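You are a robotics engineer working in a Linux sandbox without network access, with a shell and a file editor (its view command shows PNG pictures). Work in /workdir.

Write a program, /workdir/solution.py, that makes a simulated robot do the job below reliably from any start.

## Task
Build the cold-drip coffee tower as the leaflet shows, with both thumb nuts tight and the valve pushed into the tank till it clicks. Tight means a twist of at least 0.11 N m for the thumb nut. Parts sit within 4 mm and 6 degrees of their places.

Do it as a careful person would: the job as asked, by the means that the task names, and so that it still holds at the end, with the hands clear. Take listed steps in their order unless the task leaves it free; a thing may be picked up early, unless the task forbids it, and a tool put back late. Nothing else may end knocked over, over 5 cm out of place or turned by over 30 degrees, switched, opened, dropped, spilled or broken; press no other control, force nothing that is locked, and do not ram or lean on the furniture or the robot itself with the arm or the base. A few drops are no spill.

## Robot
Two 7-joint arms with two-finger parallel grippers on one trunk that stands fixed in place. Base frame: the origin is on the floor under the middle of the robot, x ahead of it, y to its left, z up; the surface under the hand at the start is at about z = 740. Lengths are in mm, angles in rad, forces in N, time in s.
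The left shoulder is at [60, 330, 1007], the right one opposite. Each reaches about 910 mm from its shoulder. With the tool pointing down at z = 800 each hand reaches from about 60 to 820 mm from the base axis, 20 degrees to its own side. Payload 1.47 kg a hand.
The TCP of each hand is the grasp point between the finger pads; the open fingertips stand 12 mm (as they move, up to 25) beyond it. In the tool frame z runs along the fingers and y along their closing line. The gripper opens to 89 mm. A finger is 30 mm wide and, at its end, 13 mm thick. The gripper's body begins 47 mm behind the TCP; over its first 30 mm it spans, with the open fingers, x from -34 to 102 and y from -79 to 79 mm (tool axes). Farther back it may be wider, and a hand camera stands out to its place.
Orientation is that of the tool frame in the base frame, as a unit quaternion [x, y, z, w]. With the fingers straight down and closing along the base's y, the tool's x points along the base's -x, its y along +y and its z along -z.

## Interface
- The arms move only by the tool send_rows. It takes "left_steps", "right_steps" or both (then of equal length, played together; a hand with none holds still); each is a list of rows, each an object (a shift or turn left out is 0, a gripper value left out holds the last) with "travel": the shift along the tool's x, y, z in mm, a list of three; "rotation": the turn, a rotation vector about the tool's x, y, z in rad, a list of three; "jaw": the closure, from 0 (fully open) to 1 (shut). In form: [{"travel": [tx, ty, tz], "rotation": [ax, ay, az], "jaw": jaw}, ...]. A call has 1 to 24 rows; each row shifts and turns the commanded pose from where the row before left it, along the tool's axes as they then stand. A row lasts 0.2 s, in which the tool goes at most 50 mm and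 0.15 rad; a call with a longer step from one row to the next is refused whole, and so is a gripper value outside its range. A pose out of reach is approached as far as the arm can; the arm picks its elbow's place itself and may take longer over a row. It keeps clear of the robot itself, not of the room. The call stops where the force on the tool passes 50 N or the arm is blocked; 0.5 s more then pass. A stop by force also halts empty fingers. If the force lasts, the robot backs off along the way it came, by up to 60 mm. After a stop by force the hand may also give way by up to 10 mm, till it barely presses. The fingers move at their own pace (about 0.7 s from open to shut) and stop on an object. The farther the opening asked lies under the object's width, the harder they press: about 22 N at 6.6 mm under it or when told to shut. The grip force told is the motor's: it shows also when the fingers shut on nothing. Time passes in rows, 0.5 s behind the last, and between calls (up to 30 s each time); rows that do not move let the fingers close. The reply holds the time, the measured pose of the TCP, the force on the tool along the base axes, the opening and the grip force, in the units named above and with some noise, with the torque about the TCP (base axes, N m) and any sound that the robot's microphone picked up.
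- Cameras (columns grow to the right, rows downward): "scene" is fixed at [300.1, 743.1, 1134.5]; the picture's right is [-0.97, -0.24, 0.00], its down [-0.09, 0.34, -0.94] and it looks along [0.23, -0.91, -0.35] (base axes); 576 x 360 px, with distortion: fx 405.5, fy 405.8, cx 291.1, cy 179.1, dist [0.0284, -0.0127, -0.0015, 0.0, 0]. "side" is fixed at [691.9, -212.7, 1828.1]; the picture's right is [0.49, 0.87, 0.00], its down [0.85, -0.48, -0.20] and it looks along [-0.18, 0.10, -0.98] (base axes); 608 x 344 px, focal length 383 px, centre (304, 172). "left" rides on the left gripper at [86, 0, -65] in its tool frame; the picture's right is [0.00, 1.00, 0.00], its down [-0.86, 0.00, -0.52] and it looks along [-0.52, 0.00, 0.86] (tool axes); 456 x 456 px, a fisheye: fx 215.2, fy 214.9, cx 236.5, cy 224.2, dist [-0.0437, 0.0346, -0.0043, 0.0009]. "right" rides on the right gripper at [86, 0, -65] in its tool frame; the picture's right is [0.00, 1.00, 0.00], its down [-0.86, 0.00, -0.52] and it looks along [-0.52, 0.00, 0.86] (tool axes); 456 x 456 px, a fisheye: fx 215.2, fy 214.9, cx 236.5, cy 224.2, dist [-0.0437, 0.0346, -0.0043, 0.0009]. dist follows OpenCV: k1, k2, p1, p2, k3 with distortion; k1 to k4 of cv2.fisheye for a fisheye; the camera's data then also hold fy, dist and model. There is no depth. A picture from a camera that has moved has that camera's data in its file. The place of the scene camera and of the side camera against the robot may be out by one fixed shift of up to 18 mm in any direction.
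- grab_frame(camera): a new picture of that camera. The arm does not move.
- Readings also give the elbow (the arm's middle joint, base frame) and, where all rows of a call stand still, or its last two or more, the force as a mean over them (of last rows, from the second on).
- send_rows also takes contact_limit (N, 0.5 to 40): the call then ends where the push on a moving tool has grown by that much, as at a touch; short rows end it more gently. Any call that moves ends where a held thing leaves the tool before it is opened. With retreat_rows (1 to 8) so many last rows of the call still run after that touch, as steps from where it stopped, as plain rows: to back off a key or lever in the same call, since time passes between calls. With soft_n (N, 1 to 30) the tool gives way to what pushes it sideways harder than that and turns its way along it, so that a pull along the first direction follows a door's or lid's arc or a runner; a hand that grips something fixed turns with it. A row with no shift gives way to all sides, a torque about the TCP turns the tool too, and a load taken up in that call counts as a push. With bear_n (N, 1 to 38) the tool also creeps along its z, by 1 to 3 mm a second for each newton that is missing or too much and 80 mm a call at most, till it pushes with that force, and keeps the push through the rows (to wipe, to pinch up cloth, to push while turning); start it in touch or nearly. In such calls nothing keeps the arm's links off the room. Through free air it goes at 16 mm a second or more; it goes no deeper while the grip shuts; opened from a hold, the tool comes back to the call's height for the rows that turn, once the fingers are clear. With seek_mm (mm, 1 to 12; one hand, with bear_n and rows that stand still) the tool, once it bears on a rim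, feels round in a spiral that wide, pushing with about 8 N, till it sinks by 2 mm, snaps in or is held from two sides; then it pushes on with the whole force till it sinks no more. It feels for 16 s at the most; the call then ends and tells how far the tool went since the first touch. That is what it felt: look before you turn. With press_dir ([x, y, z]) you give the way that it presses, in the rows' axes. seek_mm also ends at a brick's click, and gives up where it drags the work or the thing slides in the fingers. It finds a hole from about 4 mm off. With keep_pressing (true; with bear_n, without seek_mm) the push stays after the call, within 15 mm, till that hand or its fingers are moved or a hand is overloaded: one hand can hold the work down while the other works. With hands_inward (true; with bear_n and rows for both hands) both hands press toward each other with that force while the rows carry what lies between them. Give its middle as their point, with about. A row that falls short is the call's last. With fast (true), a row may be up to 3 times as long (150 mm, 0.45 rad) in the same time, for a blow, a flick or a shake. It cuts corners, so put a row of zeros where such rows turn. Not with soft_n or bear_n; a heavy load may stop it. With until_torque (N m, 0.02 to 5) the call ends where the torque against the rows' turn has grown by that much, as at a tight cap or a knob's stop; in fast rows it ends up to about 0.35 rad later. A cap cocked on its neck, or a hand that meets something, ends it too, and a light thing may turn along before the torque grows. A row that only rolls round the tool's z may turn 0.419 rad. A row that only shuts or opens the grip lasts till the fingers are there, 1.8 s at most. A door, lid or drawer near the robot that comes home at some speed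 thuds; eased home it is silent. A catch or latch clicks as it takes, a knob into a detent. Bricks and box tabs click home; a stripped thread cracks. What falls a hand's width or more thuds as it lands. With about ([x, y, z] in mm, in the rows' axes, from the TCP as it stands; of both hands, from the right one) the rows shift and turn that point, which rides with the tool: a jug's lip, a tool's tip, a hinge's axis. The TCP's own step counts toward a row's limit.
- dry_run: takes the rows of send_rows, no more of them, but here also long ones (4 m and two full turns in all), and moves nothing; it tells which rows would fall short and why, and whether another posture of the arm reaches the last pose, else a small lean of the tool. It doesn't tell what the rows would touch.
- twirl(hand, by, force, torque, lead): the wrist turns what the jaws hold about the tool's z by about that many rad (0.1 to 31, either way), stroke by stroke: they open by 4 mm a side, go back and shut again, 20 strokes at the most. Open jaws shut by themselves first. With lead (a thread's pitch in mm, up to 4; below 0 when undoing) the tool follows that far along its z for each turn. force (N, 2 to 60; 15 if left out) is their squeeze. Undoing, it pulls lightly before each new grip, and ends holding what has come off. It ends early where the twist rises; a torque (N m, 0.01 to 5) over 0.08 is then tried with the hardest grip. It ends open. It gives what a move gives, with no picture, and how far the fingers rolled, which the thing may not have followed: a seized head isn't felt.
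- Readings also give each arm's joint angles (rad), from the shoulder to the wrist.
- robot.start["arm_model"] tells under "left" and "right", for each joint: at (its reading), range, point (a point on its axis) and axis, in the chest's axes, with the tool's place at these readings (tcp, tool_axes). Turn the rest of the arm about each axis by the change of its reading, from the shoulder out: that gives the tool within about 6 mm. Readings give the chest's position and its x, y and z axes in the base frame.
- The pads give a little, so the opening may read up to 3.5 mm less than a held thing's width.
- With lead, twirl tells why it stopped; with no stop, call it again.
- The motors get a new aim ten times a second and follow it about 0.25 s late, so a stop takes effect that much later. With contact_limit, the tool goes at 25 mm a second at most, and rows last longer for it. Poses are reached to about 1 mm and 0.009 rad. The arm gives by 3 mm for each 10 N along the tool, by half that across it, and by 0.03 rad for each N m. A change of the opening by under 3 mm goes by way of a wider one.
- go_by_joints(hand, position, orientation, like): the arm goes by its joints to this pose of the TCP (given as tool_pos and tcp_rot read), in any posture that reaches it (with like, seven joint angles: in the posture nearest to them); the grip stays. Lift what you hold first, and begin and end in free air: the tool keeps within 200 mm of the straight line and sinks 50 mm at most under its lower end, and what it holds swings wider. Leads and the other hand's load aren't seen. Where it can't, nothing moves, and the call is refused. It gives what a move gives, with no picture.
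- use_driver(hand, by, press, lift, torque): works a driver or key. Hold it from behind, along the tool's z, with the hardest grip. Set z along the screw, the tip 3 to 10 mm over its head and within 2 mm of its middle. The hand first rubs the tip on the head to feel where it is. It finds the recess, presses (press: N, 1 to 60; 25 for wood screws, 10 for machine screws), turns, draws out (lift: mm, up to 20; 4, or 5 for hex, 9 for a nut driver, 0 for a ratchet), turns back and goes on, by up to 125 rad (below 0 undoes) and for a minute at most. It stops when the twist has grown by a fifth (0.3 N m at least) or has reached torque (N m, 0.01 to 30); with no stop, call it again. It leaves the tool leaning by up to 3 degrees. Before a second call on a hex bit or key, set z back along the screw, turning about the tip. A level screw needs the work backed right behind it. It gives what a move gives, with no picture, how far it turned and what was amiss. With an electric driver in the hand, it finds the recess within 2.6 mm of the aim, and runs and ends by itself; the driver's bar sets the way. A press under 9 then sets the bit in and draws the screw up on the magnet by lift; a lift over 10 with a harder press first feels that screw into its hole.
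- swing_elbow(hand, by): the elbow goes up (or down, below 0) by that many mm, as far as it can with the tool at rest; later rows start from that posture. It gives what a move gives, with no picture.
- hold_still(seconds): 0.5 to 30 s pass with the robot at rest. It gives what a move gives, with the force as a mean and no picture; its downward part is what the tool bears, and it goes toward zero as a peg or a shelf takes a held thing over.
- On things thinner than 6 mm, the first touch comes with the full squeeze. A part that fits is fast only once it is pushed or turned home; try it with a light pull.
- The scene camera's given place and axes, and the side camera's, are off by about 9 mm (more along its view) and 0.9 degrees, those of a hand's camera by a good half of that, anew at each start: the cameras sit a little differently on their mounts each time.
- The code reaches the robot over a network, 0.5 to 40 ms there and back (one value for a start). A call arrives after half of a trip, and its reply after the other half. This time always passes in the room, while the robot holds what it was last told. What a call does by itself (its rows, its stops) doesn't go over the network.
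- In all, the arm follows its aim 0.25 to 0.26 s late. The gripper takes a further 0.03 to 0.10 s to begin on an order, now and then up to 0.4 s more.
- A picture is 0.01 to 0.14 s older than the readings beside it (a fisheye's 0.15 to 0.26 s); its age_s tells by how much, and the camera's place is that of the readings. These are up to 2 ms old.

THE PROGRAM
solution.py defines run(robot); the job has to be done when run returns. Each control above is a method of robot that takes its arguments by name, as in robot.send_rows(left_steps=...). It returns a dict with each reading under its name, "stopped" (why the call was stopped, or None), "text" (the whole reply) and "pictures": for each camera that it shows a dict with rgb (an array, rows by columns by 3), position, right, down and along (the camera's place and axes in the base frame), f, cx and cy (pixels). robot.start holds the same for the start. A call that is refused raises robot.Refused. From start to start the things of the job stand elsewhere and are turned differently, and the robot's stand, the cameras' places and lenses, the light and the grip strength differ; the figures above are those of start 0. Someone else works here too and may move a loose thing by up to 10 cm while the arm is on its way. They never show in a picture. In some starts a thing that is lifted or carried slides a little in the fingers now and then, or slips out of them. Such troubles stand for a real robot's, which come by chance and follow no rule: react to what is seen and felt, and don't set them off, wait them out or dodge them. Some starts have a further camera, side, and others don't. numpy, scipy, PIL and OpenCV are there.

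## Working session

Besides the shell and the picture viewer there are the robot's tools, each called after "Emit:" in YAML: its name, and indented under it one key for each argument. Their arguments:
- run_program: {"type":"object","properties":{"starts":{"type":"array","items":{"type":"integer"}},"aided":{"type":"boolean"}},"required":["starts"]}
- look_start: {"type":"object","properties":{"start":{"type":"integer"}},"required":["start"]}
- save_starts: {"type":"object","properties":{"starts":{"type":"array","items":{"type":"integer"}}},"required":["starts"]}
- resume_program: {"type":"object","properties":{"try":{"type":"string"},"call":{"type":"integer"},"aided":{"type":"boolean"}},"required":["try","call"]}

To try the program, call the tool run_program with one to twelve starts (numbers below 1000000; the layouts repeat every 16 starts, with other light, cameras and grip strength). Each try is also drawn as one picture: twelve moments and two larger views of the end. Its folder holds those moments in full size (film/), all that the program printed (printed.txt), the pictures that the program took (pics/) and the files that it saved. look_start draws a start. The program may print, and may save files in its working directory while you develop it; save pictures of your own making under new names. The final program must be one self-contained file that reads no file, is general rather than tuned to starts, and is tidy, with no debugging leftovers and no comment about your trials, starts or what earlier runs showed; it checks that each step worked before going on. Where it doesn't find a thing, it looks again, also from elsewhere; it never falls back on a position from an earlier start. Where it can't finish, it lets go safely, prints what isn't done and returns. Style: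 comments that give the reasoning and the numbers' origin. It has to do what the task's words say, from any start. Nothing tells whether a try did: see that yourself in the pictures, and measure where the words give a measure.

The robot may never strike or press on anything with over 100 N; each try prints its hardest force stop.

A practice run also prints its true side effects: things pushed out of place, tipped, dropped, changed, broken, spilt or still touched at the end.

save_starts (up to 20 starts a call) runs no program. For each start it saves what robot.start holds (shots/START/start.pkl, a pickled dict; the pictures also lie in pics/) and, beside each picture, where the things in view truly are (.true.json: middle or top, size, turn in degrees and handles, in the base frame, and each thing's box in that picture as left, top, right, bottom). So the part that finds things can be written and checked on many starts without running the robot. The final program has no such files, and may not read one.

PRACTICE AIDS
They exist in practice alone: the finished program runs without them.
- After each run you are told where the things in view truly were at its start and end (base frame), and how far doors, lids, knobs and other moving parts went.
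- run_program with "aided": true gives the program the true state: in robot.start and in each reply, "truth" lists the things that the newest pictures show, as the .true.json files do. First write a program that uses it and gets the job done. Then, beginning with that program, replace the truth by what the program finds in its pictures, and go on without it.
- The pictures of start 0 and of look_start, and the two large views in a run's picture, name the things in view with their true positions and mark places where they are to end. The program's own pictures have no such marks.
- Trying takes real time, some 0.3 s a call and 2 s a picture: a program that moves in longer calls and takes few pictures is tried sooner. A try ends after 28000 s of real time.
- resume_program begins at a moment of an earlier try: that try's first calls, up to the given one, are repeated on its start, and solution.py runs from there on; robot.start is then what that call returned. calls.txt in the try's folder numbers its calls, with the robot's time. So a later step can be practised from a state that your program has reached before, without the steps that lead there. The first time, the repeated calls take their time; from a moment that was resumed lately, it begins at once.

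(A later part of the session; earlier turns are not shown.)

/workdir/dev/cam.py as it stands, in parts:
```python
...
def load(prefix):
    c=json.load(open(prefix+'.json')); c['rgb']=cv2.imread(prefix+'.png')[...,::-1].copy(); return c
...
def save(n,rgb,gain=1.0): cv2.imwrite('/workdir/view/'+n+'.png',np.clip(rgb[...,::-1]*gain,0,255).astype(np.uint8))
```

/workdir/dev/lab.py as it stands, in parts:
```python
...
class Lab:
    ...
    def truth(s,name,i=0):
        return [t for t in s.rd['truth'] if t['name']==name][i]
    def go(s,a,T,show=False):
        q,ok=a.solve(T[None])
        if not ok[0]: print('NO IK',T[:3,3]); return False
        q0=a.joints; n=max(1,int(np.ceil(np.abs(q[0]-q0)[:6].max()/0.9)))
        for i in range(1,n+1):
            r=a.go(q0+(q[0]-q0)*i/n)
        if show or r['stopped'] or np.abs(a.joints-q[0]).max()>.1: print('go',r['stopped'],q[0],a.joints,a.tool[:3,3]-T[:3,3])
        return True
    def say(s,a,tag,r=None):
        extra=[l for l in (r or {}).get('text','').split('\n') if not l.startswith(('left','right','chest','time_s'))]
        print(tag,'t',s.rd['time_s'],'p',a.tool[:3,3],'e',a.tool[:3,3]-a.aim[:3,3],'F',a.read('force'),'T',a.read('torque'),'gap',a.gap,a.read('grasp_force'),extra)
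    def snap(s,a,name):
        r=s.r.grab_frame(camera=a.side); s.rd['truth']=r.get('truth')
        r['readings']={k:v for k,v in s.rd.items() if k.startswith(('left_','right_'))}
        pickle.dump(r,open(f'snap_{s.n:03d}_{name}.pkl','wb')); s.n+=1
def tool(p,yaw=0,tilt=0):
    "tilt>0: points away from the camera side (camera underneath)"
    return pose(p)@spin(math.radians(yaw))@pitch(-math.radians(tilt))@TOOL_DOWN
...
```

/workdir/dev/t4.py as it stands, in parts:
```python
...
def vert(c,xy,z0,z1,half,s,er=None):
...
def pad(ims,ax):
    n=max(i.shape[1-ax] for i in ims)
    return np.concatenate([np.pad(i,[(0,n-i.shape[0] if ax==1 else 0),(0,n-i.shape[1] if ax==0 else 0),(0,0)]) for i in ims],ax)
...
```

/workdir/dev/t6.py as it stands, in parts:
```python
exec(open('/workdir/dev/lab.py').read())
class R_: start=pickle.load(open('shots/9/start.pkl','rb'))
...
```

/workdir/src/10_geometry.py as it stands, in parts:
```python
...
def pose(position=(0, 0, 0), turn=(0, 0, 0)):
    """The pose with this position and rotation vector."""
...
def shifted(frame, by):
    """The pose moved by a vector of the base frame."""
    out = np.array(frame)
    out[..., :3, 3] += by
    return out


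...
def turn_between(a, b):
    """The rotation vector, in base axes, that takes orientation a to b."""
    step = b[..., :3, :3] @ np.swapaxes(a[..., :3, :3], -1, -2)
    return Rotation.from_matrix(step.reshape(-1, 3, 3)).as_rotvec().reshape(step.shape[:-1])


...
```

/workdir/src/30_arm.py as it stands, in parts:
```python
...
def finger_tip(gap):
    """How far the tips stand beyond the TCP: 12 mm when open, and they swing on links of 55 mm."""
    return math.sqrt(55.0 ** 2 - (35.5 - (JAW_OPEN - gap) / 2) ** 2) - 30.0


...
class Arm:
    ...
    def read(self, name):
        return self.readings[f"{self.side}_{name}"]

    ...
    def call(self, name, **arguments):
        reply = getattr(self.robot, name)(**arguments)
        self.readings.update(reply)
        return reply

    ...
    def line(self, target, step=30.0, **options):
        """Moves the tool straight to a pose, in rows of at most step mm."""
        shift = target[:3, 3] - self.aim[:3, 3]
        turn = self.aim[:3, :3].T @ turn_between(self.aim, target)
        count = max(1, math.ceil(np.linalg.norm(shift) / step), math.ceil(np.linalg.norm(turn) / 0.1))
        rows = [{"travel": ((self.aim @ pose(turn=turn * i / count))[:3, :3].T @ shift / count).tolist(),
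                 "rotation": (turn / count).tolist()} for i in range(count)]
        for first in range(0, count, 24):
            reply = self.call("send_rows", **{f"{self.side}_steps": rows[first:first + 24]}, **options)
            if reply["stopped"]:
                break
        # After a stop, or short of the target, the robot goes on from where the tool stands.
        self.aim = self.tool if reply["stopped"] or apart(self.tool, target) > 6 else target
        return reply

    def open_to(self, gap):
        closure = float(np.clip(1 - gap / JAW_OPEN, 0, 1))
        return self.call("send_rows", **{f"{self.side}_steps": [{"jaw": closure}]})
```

Emit:
run_program:
  starts: [9]
  aided: true

```text
start 9: the program ran to its end; ended at 286 s after 157 calls; force stops 0; side effects: none; picture: runs/006_start9/film.png
truly, at the start (base frame, mm): drip stand middle [508.0, -64.0, 864.0], turned 8.0 degrees; small carafe middle [432.0, -316.0, 785.0], turned 27.0 degrees; oak shelf middle [590.0, 145.0, 765.0], turned -90.0 degrees; grounds chamber middle [663.0, -242.0, 775.0], turned 175.0 degrees; filter disc middle [449.0, -565.0, 759.0], turned 125.0 degrees; drip spreader middle [538.0, -448.0, 756.0], turned 24.0 degrees; black shelf middle [685.0, 145.0, 765.0], turned -90.0 degrees; water tank middle [569.0, -181.0, 788.0], turned 97.0 degrees; tank lid middle [488.0, 304.0, 749.0], turned 21.0 degrees; thumb nut middle [428.0, 160.0, 757.0], turned 85.0 degrees; thumb nut middle [485.0, 184.0, 757.0], turned 39.0 degrees; drip valve middle [635.0, -445.0, 809.0], turned -90.0 degrees; shelf board middle [575.0, 145.0, 750.0], turned -90.0 degrees; scrap tray middle [635.0, 460.0, 755.0], turned -90.0 degrees
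truly, at the end (base frame, mm): drip stand middle [508.0, -64.0, 864.0], turned 8.0 degrees; small carafe middle [432.0, -316.0, 785.0], turned 19.0 degrees; oak shelf middle [590.0, 145.0, 765.0], turned -90.0 degrees; grounds chamber middle [662.0, -242.0, 775.0], turned 176.0 degrees; filter disc middle [449.0, -565.0, 759.0], turned 129.0 degrees; drip spreader middle [538.0, -449.0, 756.0], turned 21.0 degrees; black shelf middle [685.0, 145.0, 765.0], turned -90.0 degrees; water tank middle [570.0, -181.0, 788.0], turned 101.0 degrees; tank lid middle [487.0, 303.0, 749.0], turned 20.0 degrees; thumb nut middle [428.0, 160.0, 757.0], turned 85.0 degrees; thumb nut middle [485.0, 184.0, 757.0], turned 40.0 degrees; drip valve middle [636.0, -448.0, 810.0], turned -92.0 degrees; shelf board middle [575.0, 145.0, 750.0], turned -90.0 degrees
2, -1.5] T [-0.02, 0.01, -0.03] gap 57.4 23.6 ['']
 put t 167.7 p [ 569.7 -180.8  839.3] e [0. 0. 0.] F [-0.5, 0.1, 0.3] T [0.04, 0.05, -0.02] gap 57.0 23.1 ["stopped in row 4 (right hand): the force on the tool changed by as much as was asked; the commanded pose now lies on the row's line, as far along as the tool got"]
drip valve down t 178.2 p [ 634.2 -445.3  877.3] e [-0.8  -0.3  -0.62] F [-0.3, 0.4, 0.4] T [-0.03, -0.02, 0.01] gap 39.4 0.2 []
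 grip t 179.3 p [ 634.1 -445.4  877.4] e [-0.9  -0.4  -0.52] F [-0.5, -0.8, -0.8] T [0.04, 0.01, 0.03] gap 11.9 24.1 []
 shown t 188.6 p [ 399.9  -60.1 1129.9] e [-0.1 -0.1 -0.1] F [-0.2, 0.0, -1.3] T [-0.02, -0.01, 0.02] gap 11.9 23.8 ['']
 put t 199.1 p [ 636.  -445.4  878.6] e [0. 0. 0.] F [0.6, -0.3, 0.2] T [-0.02, -0.02, -0.01] gap 11.9 23.6 ["stopped in row 8 (right hand): the force on the tool changed by as much as was asked; the commanded pose now lies on the row's line, as far along as the tool got"]
tank lid down t 214.7 p [489.7 304.8 767.4] e [ 1.7   0.8  -0.82] F [-0.2, 0.5, -0.8] T [-0.01, -0.01, -0.02] gap 80.0 0.1 []
 grip t 216.5 p [490.5 305.1 769.7] e [2.5  1.1  1.48] F [0.0, 0.6, 4.2] T [-0.04, -0.01, 0.0] gap 57.1 24.1 []
 shown t 231.9 p [ 399.9   59.4 1129.8] e [-0.1 -0.6 -0.2] F [1.3, 0.4, -0.2] T [-0.01, -0.05, -0.02] gap 57.1 24.1 ['']
 put t 242.7 p [488.4 303.7 771.6] e [0. 0. 0.] F [-0.3, -0.3, -0.2] T [-0.01, -0.01, -0.04] gap 57.1 23.5 ["stopped in row 5 (left hand): the force on the tool changed by as much as was asked; the commanded pose now lies on the row's line, as far along as the tool got"]
go None [ 0.35 -0.1  -0.02  1.99 -0.    1.24 -2.29] [ 0.22 -0.1   0.11  2.    0.01  1.24 -2.3 ] [-0.1  0.3 -0.1]
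thumb nut down t 254.6 p [486.2 184.4 778.2] e [1.2  0.4  0.31] F [-0.8, 0.2, -0.2] T [-0.01, 0.03, 0.0] gap 45.3 0.1 []
 grip t 255.8 p [486.1 184.3 778.2] e [1.1  0.3  0.31] F [-0.4, -0.3, 0.4] T [-0.01, -0.02, -0.01] gap 25.0 24.0 []
 shown t 265.6 p [ 399.9   60.2 1129.8] e [-0.1  0.2 -0.2] F [-0.3, 0.2, -1.5] T [0.0, 0.01, -0.01] gap 25.0 24.2 ['']
 put t 276.5 p [485.7 184.2 777.9] e [0. 0. 0.] F [0.3, 0.1, -0.1] T [-0.06, 0.0, -0.03] gap 25.0 23.3 ["stopped in row 8 (left hand): the force on the tool changed by as much as was asked; the commanded pose now lies on the row's line, as far along as the tool got"]
[[   0.97   -0.26    0.    400.4 ]
 [  -0.26   -0.97    0.     59.9 ]
 [   0.     -0.     -1.   1130.  ]
 [   0.      0.      0.      1.  ]]
real 235.08547520637512
```

```bash
cd /workdir; cat runs/006_start9/printed.txt | cut -c1-170 | grep -v down
```

```text
 grip t 9.7 p [ 433.8 -315.9  821.9] e [1.8 0.1 0.3] F [0.3, -0.3, -0.1] T [-0.01, 0.0, -0.01] gap 56.0 23.5 []
 shown t 24.4 p [ 400.1  -59.8 1129.6] e [ 0.1  0.2 -0.4] F [0.2, -0.2, -0.5] T [-0.01, 0.01, 0.01] gap 54.7 22.4 ['']
 put t 34.2 p [ 432.  -315.4  827.5] e [0. 0. 0.] F [-0.7, 0.6, 0.8] T [0.01, -0.01, -0.03] gap 54.7 22.0 ["stopped in row 4 (right hand): the force on the tool changed b
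 grip t 46.7 p [ 663.3 -243.1  811.3] e [ 0.3  -1.1  -0.68] F [0.2, -0.1, -0.3] T [-0.01, 0.02, -0.02] gap 39.2 23.7 []
 shown t 55.9 p [ 400.2  -60.2 1129.7] e [ 0.2 -0.2 -0.3] F [0.1, 0.5, -1.0] T [-0.04, -0.02, -0.05] gap 39.2 24.2 ['']
 put t 65.3 p [ 663.2 -243.5  819.6] e [0. 0. 0.] F [0.4, 0.0, -0.5] T [0.01, 0.02, -0.01] gap 39.2 24.4 ["stopped in row 3 (right hand): the force on the tool changed by
go None [-0.52 -0.08 -0.02  1.98 -0.    1.24 -2.64] [-0.4  -0.08 -0.14  1.98 -0.01  1.24 -2.62] [ 0.5  0.6 -0.3]
 grip t 78.2 p [ 449.2 -564.7  793. ] e [0.2  0.3  1.08] F [-0.1, 0.4, 0.3] T [0.03, 0.01, 0.03] gap 12.0 24.0 []
 shown t 89.0 p [ 399.9  -59.7 1130.4] e [-0.1  0.3  0.4] F [-0.8, 0.6, -0.6] T [-0.01, -0.06, 0.0] gap 12.0 23.7 ['']
 put t 101.0 p [ 449.3 -565.7  792.9] e [0. 0. 0.] F [0.8, 0.5, 0.2] T [-0.01, 0.0, -0.02] gap 12.0 23.7 ["stopped in row 7 (right hand): the force on the tool changed by
go None [-0.25  0.05  0.01  1.83 -0.    1.26 -2.34] [-0.37  0.04  0.12  1.84 -0.01  1.26 -2.34] [-0.6 -1.6  0. ]
 grip t 114.8 p [ 540.2 -445.8  778.3] e [ 2.2   2.2  -0.36] F [0.5, -0.2, 0.6] T [0.0, -0.01, -0.01] gap 42.0 23.9 []
 shown t 125.5 p [ 400.1  -59.7 1130.3] e [0.1 0.3 0.3] F [0.7, 0.4, 0.4] T [-0.04, 0.02, -0.02] gap 42.0 24.1 ['']
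 put t 136.5 p [ 538.1 -448.4  778.1] e [0. 0. 0.] F [0.6, 0.2, 0.1] T [0.0, -0.01, 0.01] gap 42.0 24.1 ["stopped in row 8 (right hand): the force on the tool changed by 
 grip t 150.5 p [ 568.5 -182.2  833.7] e [-0.5  -1.2   0.48] F [0.2, 0.0, 0.2] T [0.03, -0.05, -0.03] gap 57.4 23.8 []
 shown t 158.9 p [ 399.7  -59.3 1129.9] e [-0.3  0.7 -0.1] F [0.1, -0.2, -1.5] T [-0.02, 0.01, -0.03] gap 57.4 23.6 ['']
 put t 167.7 p [ 569.7 -180.8  839.3] e [0. 0. 0.] F [-0.5, 0.1, 0.3] T [0.04, 0.05, -0.02] gap 57.0 23.1 ["stopped in row 4 (right hand): the force on the tool changed b
 grip t 179.3 p [ 634.1 -445.4  877.4] e [-0.9  -0.4  -0.52] F [-0.5, -0.8, -0.8] T [0.04, 0.01, 0.03] gap 11.9 24.1 []
 shown t 188.6 p [ 399.9  -60.1 1129.9] e [-0.1 -0.1 -0.1] F [-0.2, 0.0, -1.3] T [-0.02, -0.01, 0.02] gap 11.9 23.8 ['']
 put t 199.1 p [ 636.  -445.4  878.6] e [0. 0. 0.] F [0.6, -0.3, 0.2] T [-0.02, -0.02, -0.01] gap 11.9 23.6 ["stopped in row 8 (right hand): the force on the tool changed
 grip t 216.5 p [490.5 305.1 769.7] e [2.5  1.1  1.48] F [0.0, 0.6, 4.2] T [-0.04, -0.01, 0.0] gap 57.1 24.1 []
 shown t 231.9 p [ 399.9   59.4 1129.8] e [-0.1 -0.6 -0.2] F [1.3, 0.4, -0.2] T [-0.01, -0.05, -0.02] gap 57.1 24.1 ['']
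 put t 242.7 p [488.4 303.7 771.6] e [0. 0. 0.] F [-0.3, -0.3, -0.2] T [-0.01, -0.01, -0.04] gap 57.1 23.5 ["stopped in row 5 (left hand): the force on the tool changed b
go None [ 0.35 -0.1  -0.02  1.99 -0.    1.24 -2.29] [ 0.22 -0.1   0.11  2.    0.01  1.24 -2.3 ] [-0.1  0.3 -0.1]
 grip t 255.8 p [486.1 184.3 778.2] e [1.1  0.3  0.31] F [-0.4, -0.3, 0.4] T [-0.01, -0.02, -0.01] gap 25.0 24.0 []
 shown t 265.6 p [ 399.9   60.2 1129.8] e [-0.1  0.2 -0.2] F [-0.3, 0.2, -1.5] T [0.0, 0.01, -0.01] gap 25.0 24.2 ['']
 put t 276.5 p [485.7 184.2 777.9] e [0. 0. 0.] F [0.3, 0.1, -0.1] T [-0.06, 0.0, -0.03] gap 25.0 23.3 ["stopped in row 8 (left hand): the force on the tool changed by as
[[   0.97   -0.26    0.    400.4 ]
 [  -0.26   -0.97    0.     59.9 ]
 [   0.     -0.     -1.   1130.  ]
 [   0.      0.      0.      1.  ]]
real 235.08547520637512
```

```bash
cd /workdir; python3 dev/ba.py runs/006_start9; cat > dev/t5.py <<'E'
import sys,glob; sys.path.insert(0,'/workdir/dev')
from t4 import *
cs=pickle.load(open('runs/006_start9/cal.pkl','rb'))
ims=[]
for k in sorted(cs):
    if 'side' not in k: continue
    r=pickle.load(open(f'runs/006_start9/snap_{k}.pkl','rb'))
    h='left' if 'right' in r['pictures'] else 'right'
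    p=r['readings'][h+'_tool_pos']; c=cs[k]
    t=[(t['name'],t['centre'],t['foot_top_z'],t['tilt']) for t in r['truth'] if t['centre'][2]>900]; print(k,p,r['readings'][h+'_finger_gap'],t)
    c['rgb']=(c['rgb']*.85).astype(np.uint8)
    if 'hand' in k: ims.append(vert(c,p[:2],1090,1290,120,3))
    else:
        z0,z1=t[0][2]; ims.append(vert(c,p[:2],z0-8,z1+8,36 if z1-z0!=123 else 14,5.5 if z1-z0>50 else 6))
save('a',pad([pad([ims[i] for i in (0,1,4,5)],1),pad([pad([pad([ims[2],ims[3]],0),pad([ims[6],ims[7]],0)],1),ims[8]],1)],0))
E
python3 dev/t5.py
```

```text
6830 2590 rms 0.481 [-3.49  -9.582 15.835 -1.035  3.839  2.491] sd [0.254 0.533 0.562 0.074 0.096 0.061]
6830 2595 rms 0.467 [ -3.072 -64.391 106.281   5.535   2.014  -0.412  -0.001  -1.971  -7.299] sd [0.174 0.608 0.701 0.383 0.419 0.154 0.001 0.433 0.403]
4104 3075 rms 0.287 [ 37.846  89.939 -50.329  -2.69    0.041  -1.587] sd [23.005 54.756 32.243  0.174  0.32   0.182]
4104 3081 rms 0.291 [ 82.406 165.649 -86.685  -6.527   7.127  -1.28   -0.008  11.664   5.667] sd [25.026 59.709 34.963  0.375  0.443  0.198  0.001  0.414  0.575]
002_carafe_side [400.1, -59.8, 1129.6] 54.7 [('small carafe', [400.0, -59.0, 1087.0], [1050.0, 1125.0], 0)]
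005_chamber_side [400.2, -60.2, 1129.7] 39.2 [('grounds chamber', [400.0, -61.0, 1094.0], [1058.0, 1129.0], 1)]
008_disc_side [399.9, -59.7, 1130.4] 12.0 [('filter disc', [400.0, -60.0, 1096.0], [1077.0, 1116.0], 0)]
011_spreader_side [400.1, -59.7, 1130.3] 42.0 [('drip spreader', [400.0, -59.0, 1109.0], [1100.0, 1117.0], 1)]
014_tank_side [399.7, -59.3, 1129.9] 57.4 [('water tank', [400.0, -61.0, 1085.0], [1036.0, 1134.0], 1)]
017_valve_side [399.9, -60.1, 1129.9] 11.9 [('drip valve', [400.0, -60.0, 1061.0], [999.0, 1122.0], 0)]
020_lid_side [399.9, 59.4, 1129.8] 57.1 [('tank lid', [401.0, 62.0, 1109.0], [1100.0, 1118.0], 0)]
023_nut_side [399.9, 60.2, 1129.8] 25.0 [('thumb nut', [400.0, 61.0, 1109.0], [1099.0, 1118.0], 0)]
024_hand_side [400.4, 59.9, 1130.0] 0.4 []
```

View /workdir/view/a.png

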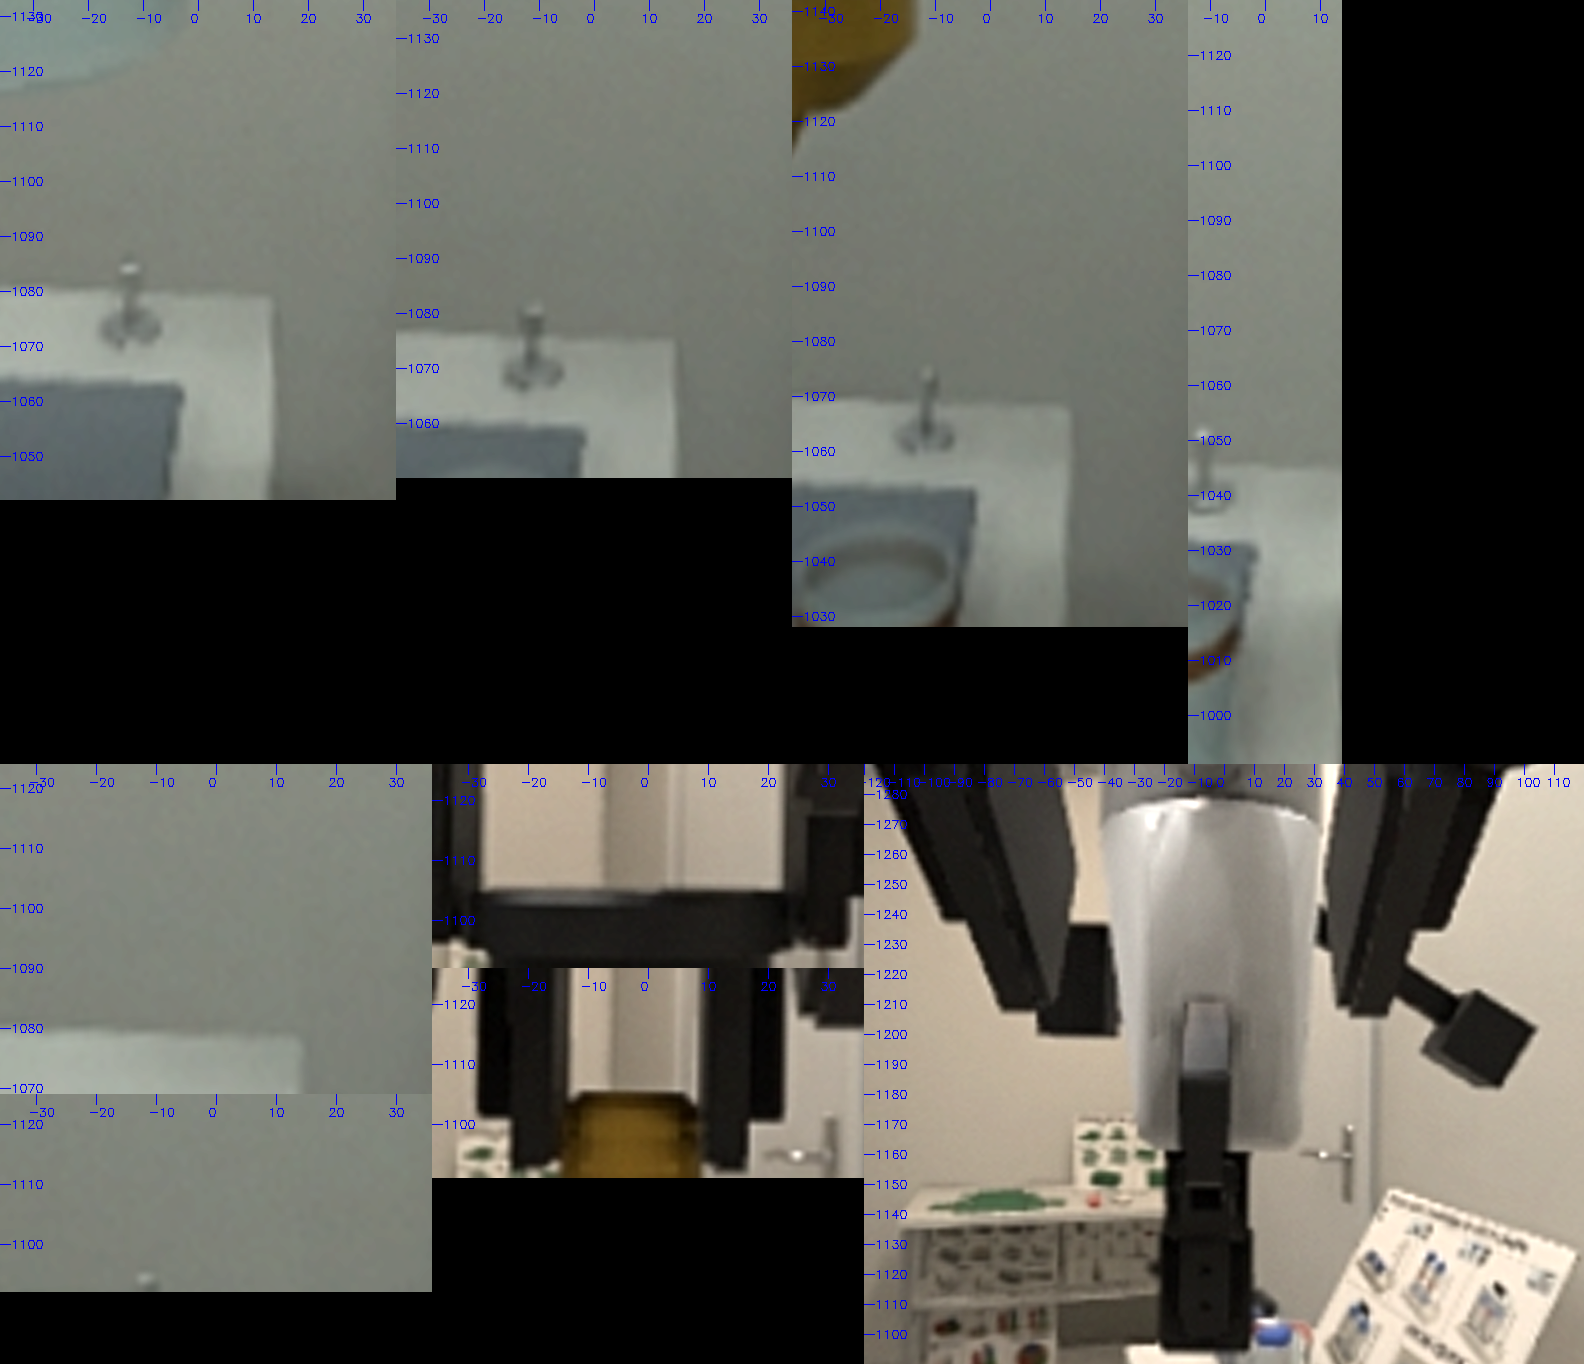

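```bash
cd /workdir; cat > dev/t5.py <<'E'
import sys,glob; sys.path.insert(0,'/workdir/dev')
from t4 import *
ims=[]
for f in sorted(glob.glob('runs/006_start9/snap_*side.pkl'))[:8]:
    r=pickle.load(open(f,'rb'))
    h='left' if 'right' in r['pictures'] else 'right'
    p=r['readings'][h+'_tool_pos']; c=list(r['pictures'].values())[0]
    t=[t['foot_top_z'] for t in r['truth'] if t['centre'][2]>900]
    c['rgb']=(c['rgb']*(.85 if h=='right' else .9)).astype(np.uint8)
    z0,z1=t[0]; ims.append(vert(c,p[:2],z0-12,z1+12,40 if z1-z0!=123 else 16,5 if z1-z0>50 else 5))
save('a',pad([pad([ims[i] for i in (0,1,4,5)],1),pad([ims[2],ims[3],ims[6],ims[7]],1)],0))
E
python3 dev/t5.py
```

```text
(no output)
```

View /workdir/view/a.png

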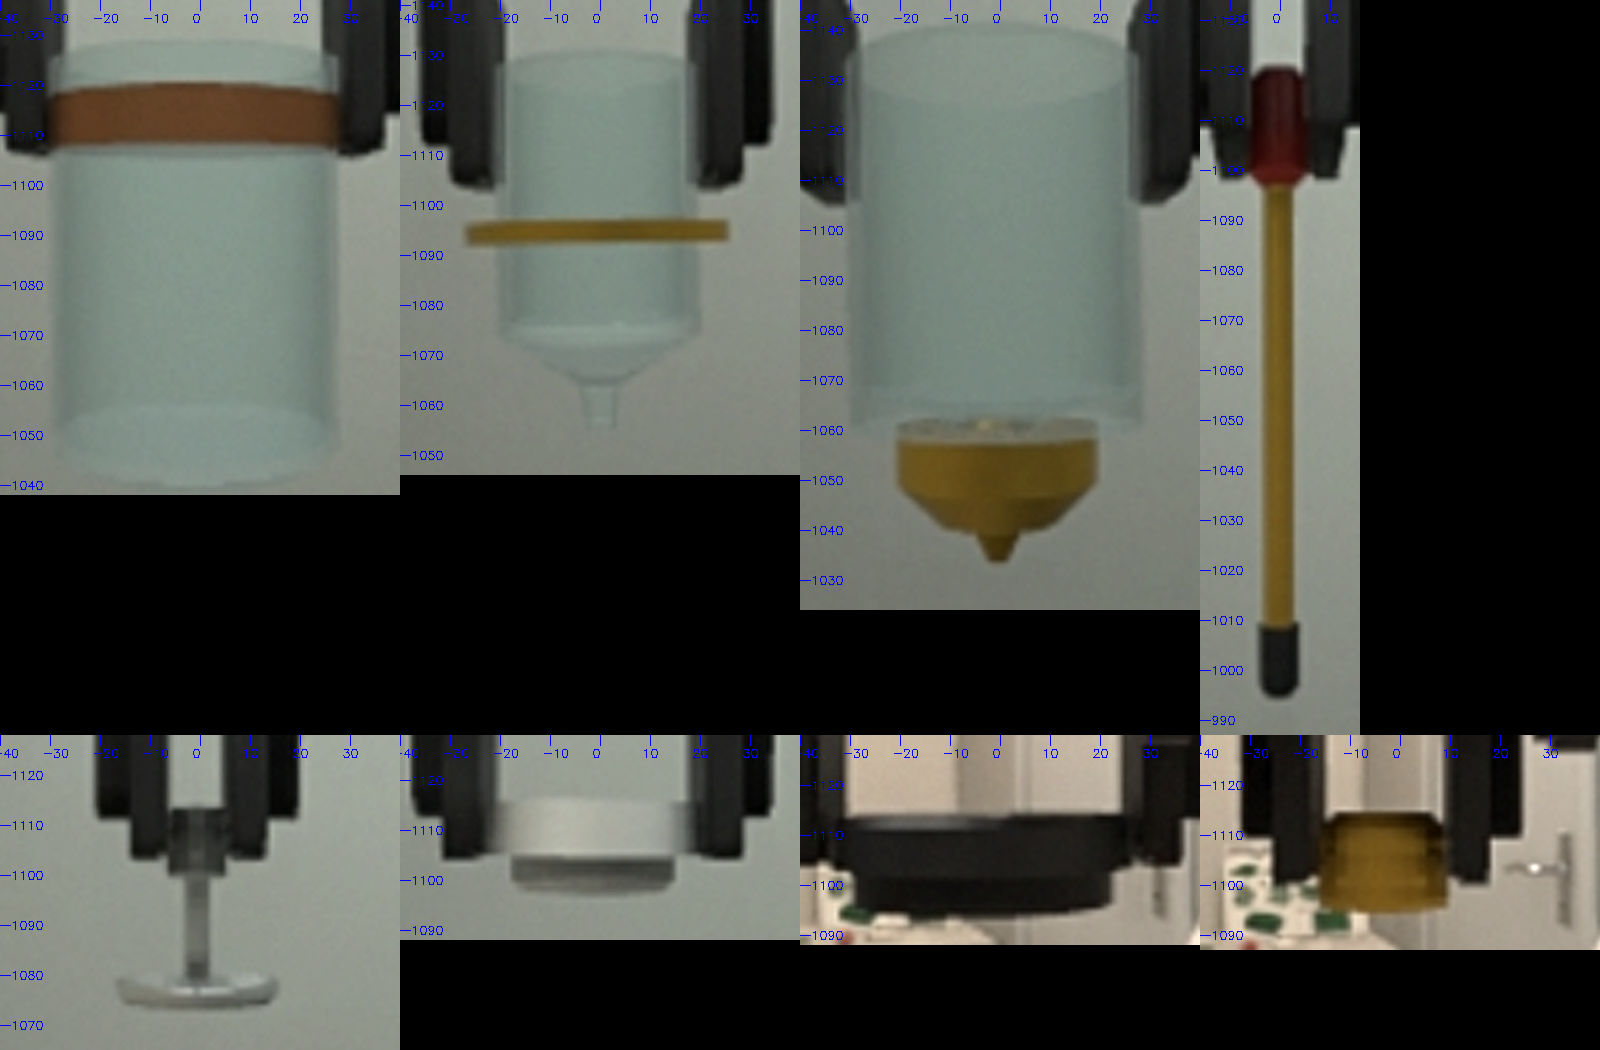

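```bash
cd /workdir; cat > solution.py <<'E'
exec(open('/workdir/dev/lab.py').read())
def run(robot):
    b=Lab(robot); L,R=b.L,b.R
    pos={t['name']:np.array([*t['centre'][:2],t['foot_top_z'][0]]) for t in robot.start['truth']}
    nuts=[np.array([*t['centre'][:2],t['foot_top_z'][0]]) for t in robot.start['truth'] if t['name']=='thumb nut']
    S=pos['drip stand']; sy=b.truth('drip stand')['yaw']; u=np.array([math.cos(math.radians(sy)),math.sin(math.radians(sy)),0])
    def fine(a,T):
        for i in range(3):
            e=T[:3,3]-a.tool[:3,3]; w=turn_between(a.tool,T)
            if np.linalg.norm(e)<.5: break
            n=shifted(a.aim,e); n[:3,:3]=pose(turn=w)[:3,:3]@n[:3,:3]; a.line(n)
    def near(name,p):
        ts=[t for t in b.rd['truth'] if t['name']==name]
        return min(ts,key=lambda t:np.linalg.norm(np.array(t['centre'])-p))
    def put(a,name,p,h,gap,width,yaw,goal,enter,yaw2,off=0,release=True,over=2):
        p=p+[0,0,h+finger_tip(width)]
        T=tool(p,yaw)@pose([off,0,0]); hi=1130 if name not in('drip valve',) else 1190
        b.go(a,shifted(T,[0,0,1040-p[2]])); a.open_to(gap)
        a.line(shifted(T,[0,0,60])); fine(a,shifted(T,[0,0,60])); b.snap(a,name.split()[0]+'_pre')
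        r=a.line(shifted(a.aim,[0,0,-60]),contact_limit=4)
        r=a.open_to(0); b.say(a,name+' grip',r)
        a.line(shifted(T,[0,0,hi-p[2]-40]))
        G=tool([*goal[:2],hi],yaw2)@pose([off,0,0])
        b.go(a,G); b.snap(a,name.split()[0]+'_own')
        t=near(name,a.tool[:3,3]); d=a.tool[:3,3]-[*t['centre'][:2],t['foot_top_z'][0]]; print('  hold',d,t['yaw'],t['tilt'])
        G=tool(np.array([*goal[:2],enter+8])+d,yaw2); a.line(G); fine(a,G); b.snap(a,name.split()[0]+'_hover')
        r=a.line(shifted(a.aim,[0,0,goal[2]-enter-8-over]),step=3,contact_limit=4); b.say(a,'  put',r); print('  foot at',a.tool[2,3]-d[2]-740)
        b.snap(a,name.split()[0]+'_in')
        if release: leave(a,name,gap)
    def leave(a,name,gap):
        r=a.open_to(gap); b.say(a,'  open',r); a.line(shifted(a.aim,[0,0,1130-a.aim[2,3]])); b.snap(a,name.split()[0]+'_after')
        t=near(name,S+[0,0,200]); print('  now',t['centre'],np.array(t['foot_top_z'])-740,t['yaw'],t['tilt'],b.truth('drip stand')['centre'],b.truth('drip stand')['yaw'])
    def park(a): b.go(a,tool([380,330 if a is L else -330,1130],60 if a is L else -60))
    Z=lambda z:S+[0,0,z]
    park(L)
    put(R,'small carafe',pos['small carafe'],48,72,56,-60,Z(22),770,sy-45)
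    park(R)
    put(L,'oak shelf',pos['oak shelf'],-2,75,58,90,Z(135),988,sy+180,16)
    park(L)
    put(R,'grounds chamber',pos['grounds chamber'],46,55,39,-60,Z(110),886,sy-90)
    put(R,'filter disc',pos['filter disc'],23,30,12,-60,Z(160),920,sy-90,over=0)
    put(R,'drip spreader',pos['drip spreader'],7,58,42,-60,Z(173),920,sy-90)
    park(R)
    put(L,'black shelf',pos['black shelf'],-4,75,58,90,Z(225),988,sy+180)
    for n,s in zip(nuts,(1,-1)):
        put(L,'thumb nut',n,4,40,25,90,Z(236)+s*66*u,988,90,release=False)
        for i in range(4):
            r=L.call('twirl',hand='left',by=12,torque=0.16,lead=1.5); L.aim=L.tool; b.say(L,'  twirl',r)
            t=near('thumb nut',L.tool[:3,3]); print('  ',t)
            if t['foot_top_z'][0]<976.6: break
        leave(L,'thumb nut',45)
    park(L)
    put(R,'water tank',pos['water tank'],68,75,58,-90,Z(209),976,sy-90)
    put(R,'drip valve',pos['drip valve'],100,30,12,-60,Z(220),1046,sy-90,release=False)
    for f in (5,10,15,20):
        r=R.call('send_rows',right_steps=[{}]*5,bear_n=f); R.aim=R.tool; b.say(R,f'  bear {f}',r); print('  ',near('drip valve',S))
        if 'click' in r['text']: break
    leave(R,'drip valve',40); park(R)
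    put(L,'tank lid',pos['tank lid'],7,75,58,90,Z(299),1095,90)
    park(L)
    print('real',time.time()-b.t0)
E
```

```text
(no output)
```

Emit:
run_program:
  starts: [25]
  aided: true

```text
start 25: the program ran to its end; ended at 478 s after 257 calls; force stops 0; side effects: tower low shelf was dropped, not set down; tower high shelf was dropped, not set down; tower nut was dropped, not set down; picture: runs/007_start25/film.png
truly, at the start (base frame, mm): drip stand middle [508.0, -64.0, 864.0], turned 8.0 degrees; small carafe middle [432.0, -316.0, 785.0], turned 27.0 degrees; oak shelf middle [590.0, 145.0, 765.0], turned -90.0 degrees; grounds chamber middle [664.0, -241.0, 775.0], turned 175.0 degrees; filter disc middle [449.0, -564.0, 759.0], turned 125.0 degrees; drip spreader middle [538.0, -448.0, 756.0], turned 24.0 degrees; black shelf middle [685.0, 145.0, 765.0], turned -90.0 degrees; water tank middle [569.0, -181.0, 788.0], turned 97.0 degrees; tank lid middle [488.0, 304.0, 749.0], turned 22.0 degrees; thumb nut middle [428.0, 160.0, 757.0], turned 85.0 degrees; thumb nut middle [485.0, 184.0, 757.0], turned 39.0 degrees; drip valve middle [635.0, -445.0, 809.0], turned -90.0 degrees; shelf board middle [575.0, 145.0, 750.0], turned -90.0 degrees; glassware board middle [575.0, -385.0, 762.0], turned -90.0 degrees
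truly, at the end (base frame, mm): drip stand middle [497.0, -67.0, 864.0], turned -1.0 degrees; small carafe middle [498.0, -67.0, 799.0], turned 45.0 degrees; oak shelf middle [526.0, -165.0, 745.0], turned 5.0 degrees; grounds chamber middle [497.0, -63.0, 836.0], turned 150.0 degrees; filter disc middle [490.0, -51.0, 870.0], turned 85.0 degrees; drip spreader middle [564.0, -27.0, 770.0], turned 164.0 degrees; black shelf middle [563.0, -205.0, 777.0], turned 24.0 degrees; water tank middle [578.0, -241.0, 772.0], turned 144.0 degrees; tank lid middle [436.0, -225.0, 750.0], turned 85.0 degrees; thumb nut middle [485.0, 1.0, 749.0], turned 98.0 degrees; thumb nut middle [431.0, -67.0, 985.0], turned 155.0 degrees; drip valve middle [587.0, -86.0, 764.0], turned 74.0 degrees; glassware board middle [575.0, -385.0, 762.0], turned -90.0 degrees
144.0 78
  put t 407.3 p [ 480.     1.6 1183.7] e [-1.4  2.8  0. ] F [0.0, -0.4, 0.1] T [-0.03, -0.01, -0.01] gap 0.0 22.0 []
  foot at 42.700000000000045
  open t 408.7 p [ 480.1    1.5 1183.6] e [-1.3  2.7 -0.1] F [-0.4, 0.6, -0.7] T [-0.01, -0.01, -0.01] gap 75.3 0.1 []
  now [578.0, -241.0, 772.0] [-11.  76.] 144.0 78 [497.0, -67.0, 864.0] -1.0
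drip valve grip t 420.6 p [ 635.2 -444.   872.9] e [ 0.    1.4  -0.18] F [-0.9, -1.2, 0.2] T [0.03, -0.03, -0.01] gap 11.8 27.3 []
go None [ 0.52  0.29  0.02  1.02 -0.01  1.83 -1.17] [ 0.45  0.29  0.13  1.02 -0.04  1.83 -1.15] [-0.4  0.6 -0.5]
  hold [ -0.4   0.6 124.5] -111.0 0
  put t 435.8 p [ 507.8  -63.6 1082.4] e [ 0.2 -0.3  0.3] F [1.1, 0.0, -0.3] T [0.02, -0.01, -0.02] gap 11.8 27.9 []
  foot at 217.9000000000001
  bear 5 t 437.4 p [ 508.2  -63.5 1070.9] e [0. 0. 0.] F [-0.6, 0.9, 0.2] T [-0.01, -0.02, -0.01] gap 11.8 28.1 []
   {'name': 'drip valve', 'centre': [508.0, -64.0, 1008.0], 'size': [12.0, 12.0, 123.0], 'yaw': -111.0, 'tilt': 0, 'foot_top_z': [946.0, 1069.0]}
  bear 10 t 438.9 p [ 508.4  -63.3 1049.3] e [0. 0. 0.] F [0.0, -0.3, -0.1] T [-0.01, 0.0, -0.04] gap 11.8 27.6 []
   {'name': 'drip valve', 'centre': [509.0, -64.0, 986.0], 'size': [12.0, 12.0, 123.0], 'yaw': -111.0, 'tilt': 0, 'foot_top_z': [924.0, 1047.0]}
  bear 15 t 440.4 p [ 508.5  -63.4 1019.2] e [0. 0. 0.] F [0.0, 1.3, -0.4] T [0.01, 0.03, -0.02] gap 11.8 27.6 []
   {'name': 'drip valve', 'centre': [509.0, -64.0, 956.0], 'size': [12.0, 12.0, 123.0], 'yaw': -111.0, 'tilt': 0, 'foot_top_z': [894.0, 1017.0]}
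  bear 20 t 442.0 p [508.7 -64.2 990.5] e [0. 0. 0.] F [0.3, 0.2, 2.2] T [-0.03, -0.01, 0.0] gap 11.8 28.4 []
   {'name': 'drip valve', 'centre': [509.0, -65.0, 927.0], 'size': [12.0, 12.0, 123.0], 'yaw': -111.0, 'tilt': 0, 'foot_top_z': [866.0, 989.0]}
  open t 442.9 p [508.5 -64.3 989.4] e [-0.2 -0.1 -1.1] F [-0.6, 0.1, -0.1] T [0.02, 0.04, 0.01] gap 39.8 0.1 []
  now [508.0, -66.0, 928.0] [126. 249.] -113.0 1 [497.0, -67.0, 864.0] -1.0
tank lid grip t 458.2 p [486.4 304.4 768.2] e [-1.    0.5   0.64] F [-0.4, -0.1, 0.3] T [0.02, -0.02, 0.04] gap 58.1 27.5 []
  hold [ 0.   0.8 28.1] 21.0 0
  put t 471.8 p [ 509.3  -63.4 1065.4] e [0.  0.2 0.1] F [0.6, 0.2, -0.7] T [0.0, -0.04, 0.01] gap 58.1 27.7 []
  foot at 297.3000000000002
  open t 473.0 p [ 509.3  -63.4 1065.5] e [0.  0.2 0.2] F [0.4, 0.3, 0.6] T [0.01, 0.0, 0.0] gap 74.9 0.0 []
  now [436.0, -225.0, 750.0] [-1. 22.] 85.0 5 [497.0, -67.0, 864.0] -1.0
real 433.2906651496887
```

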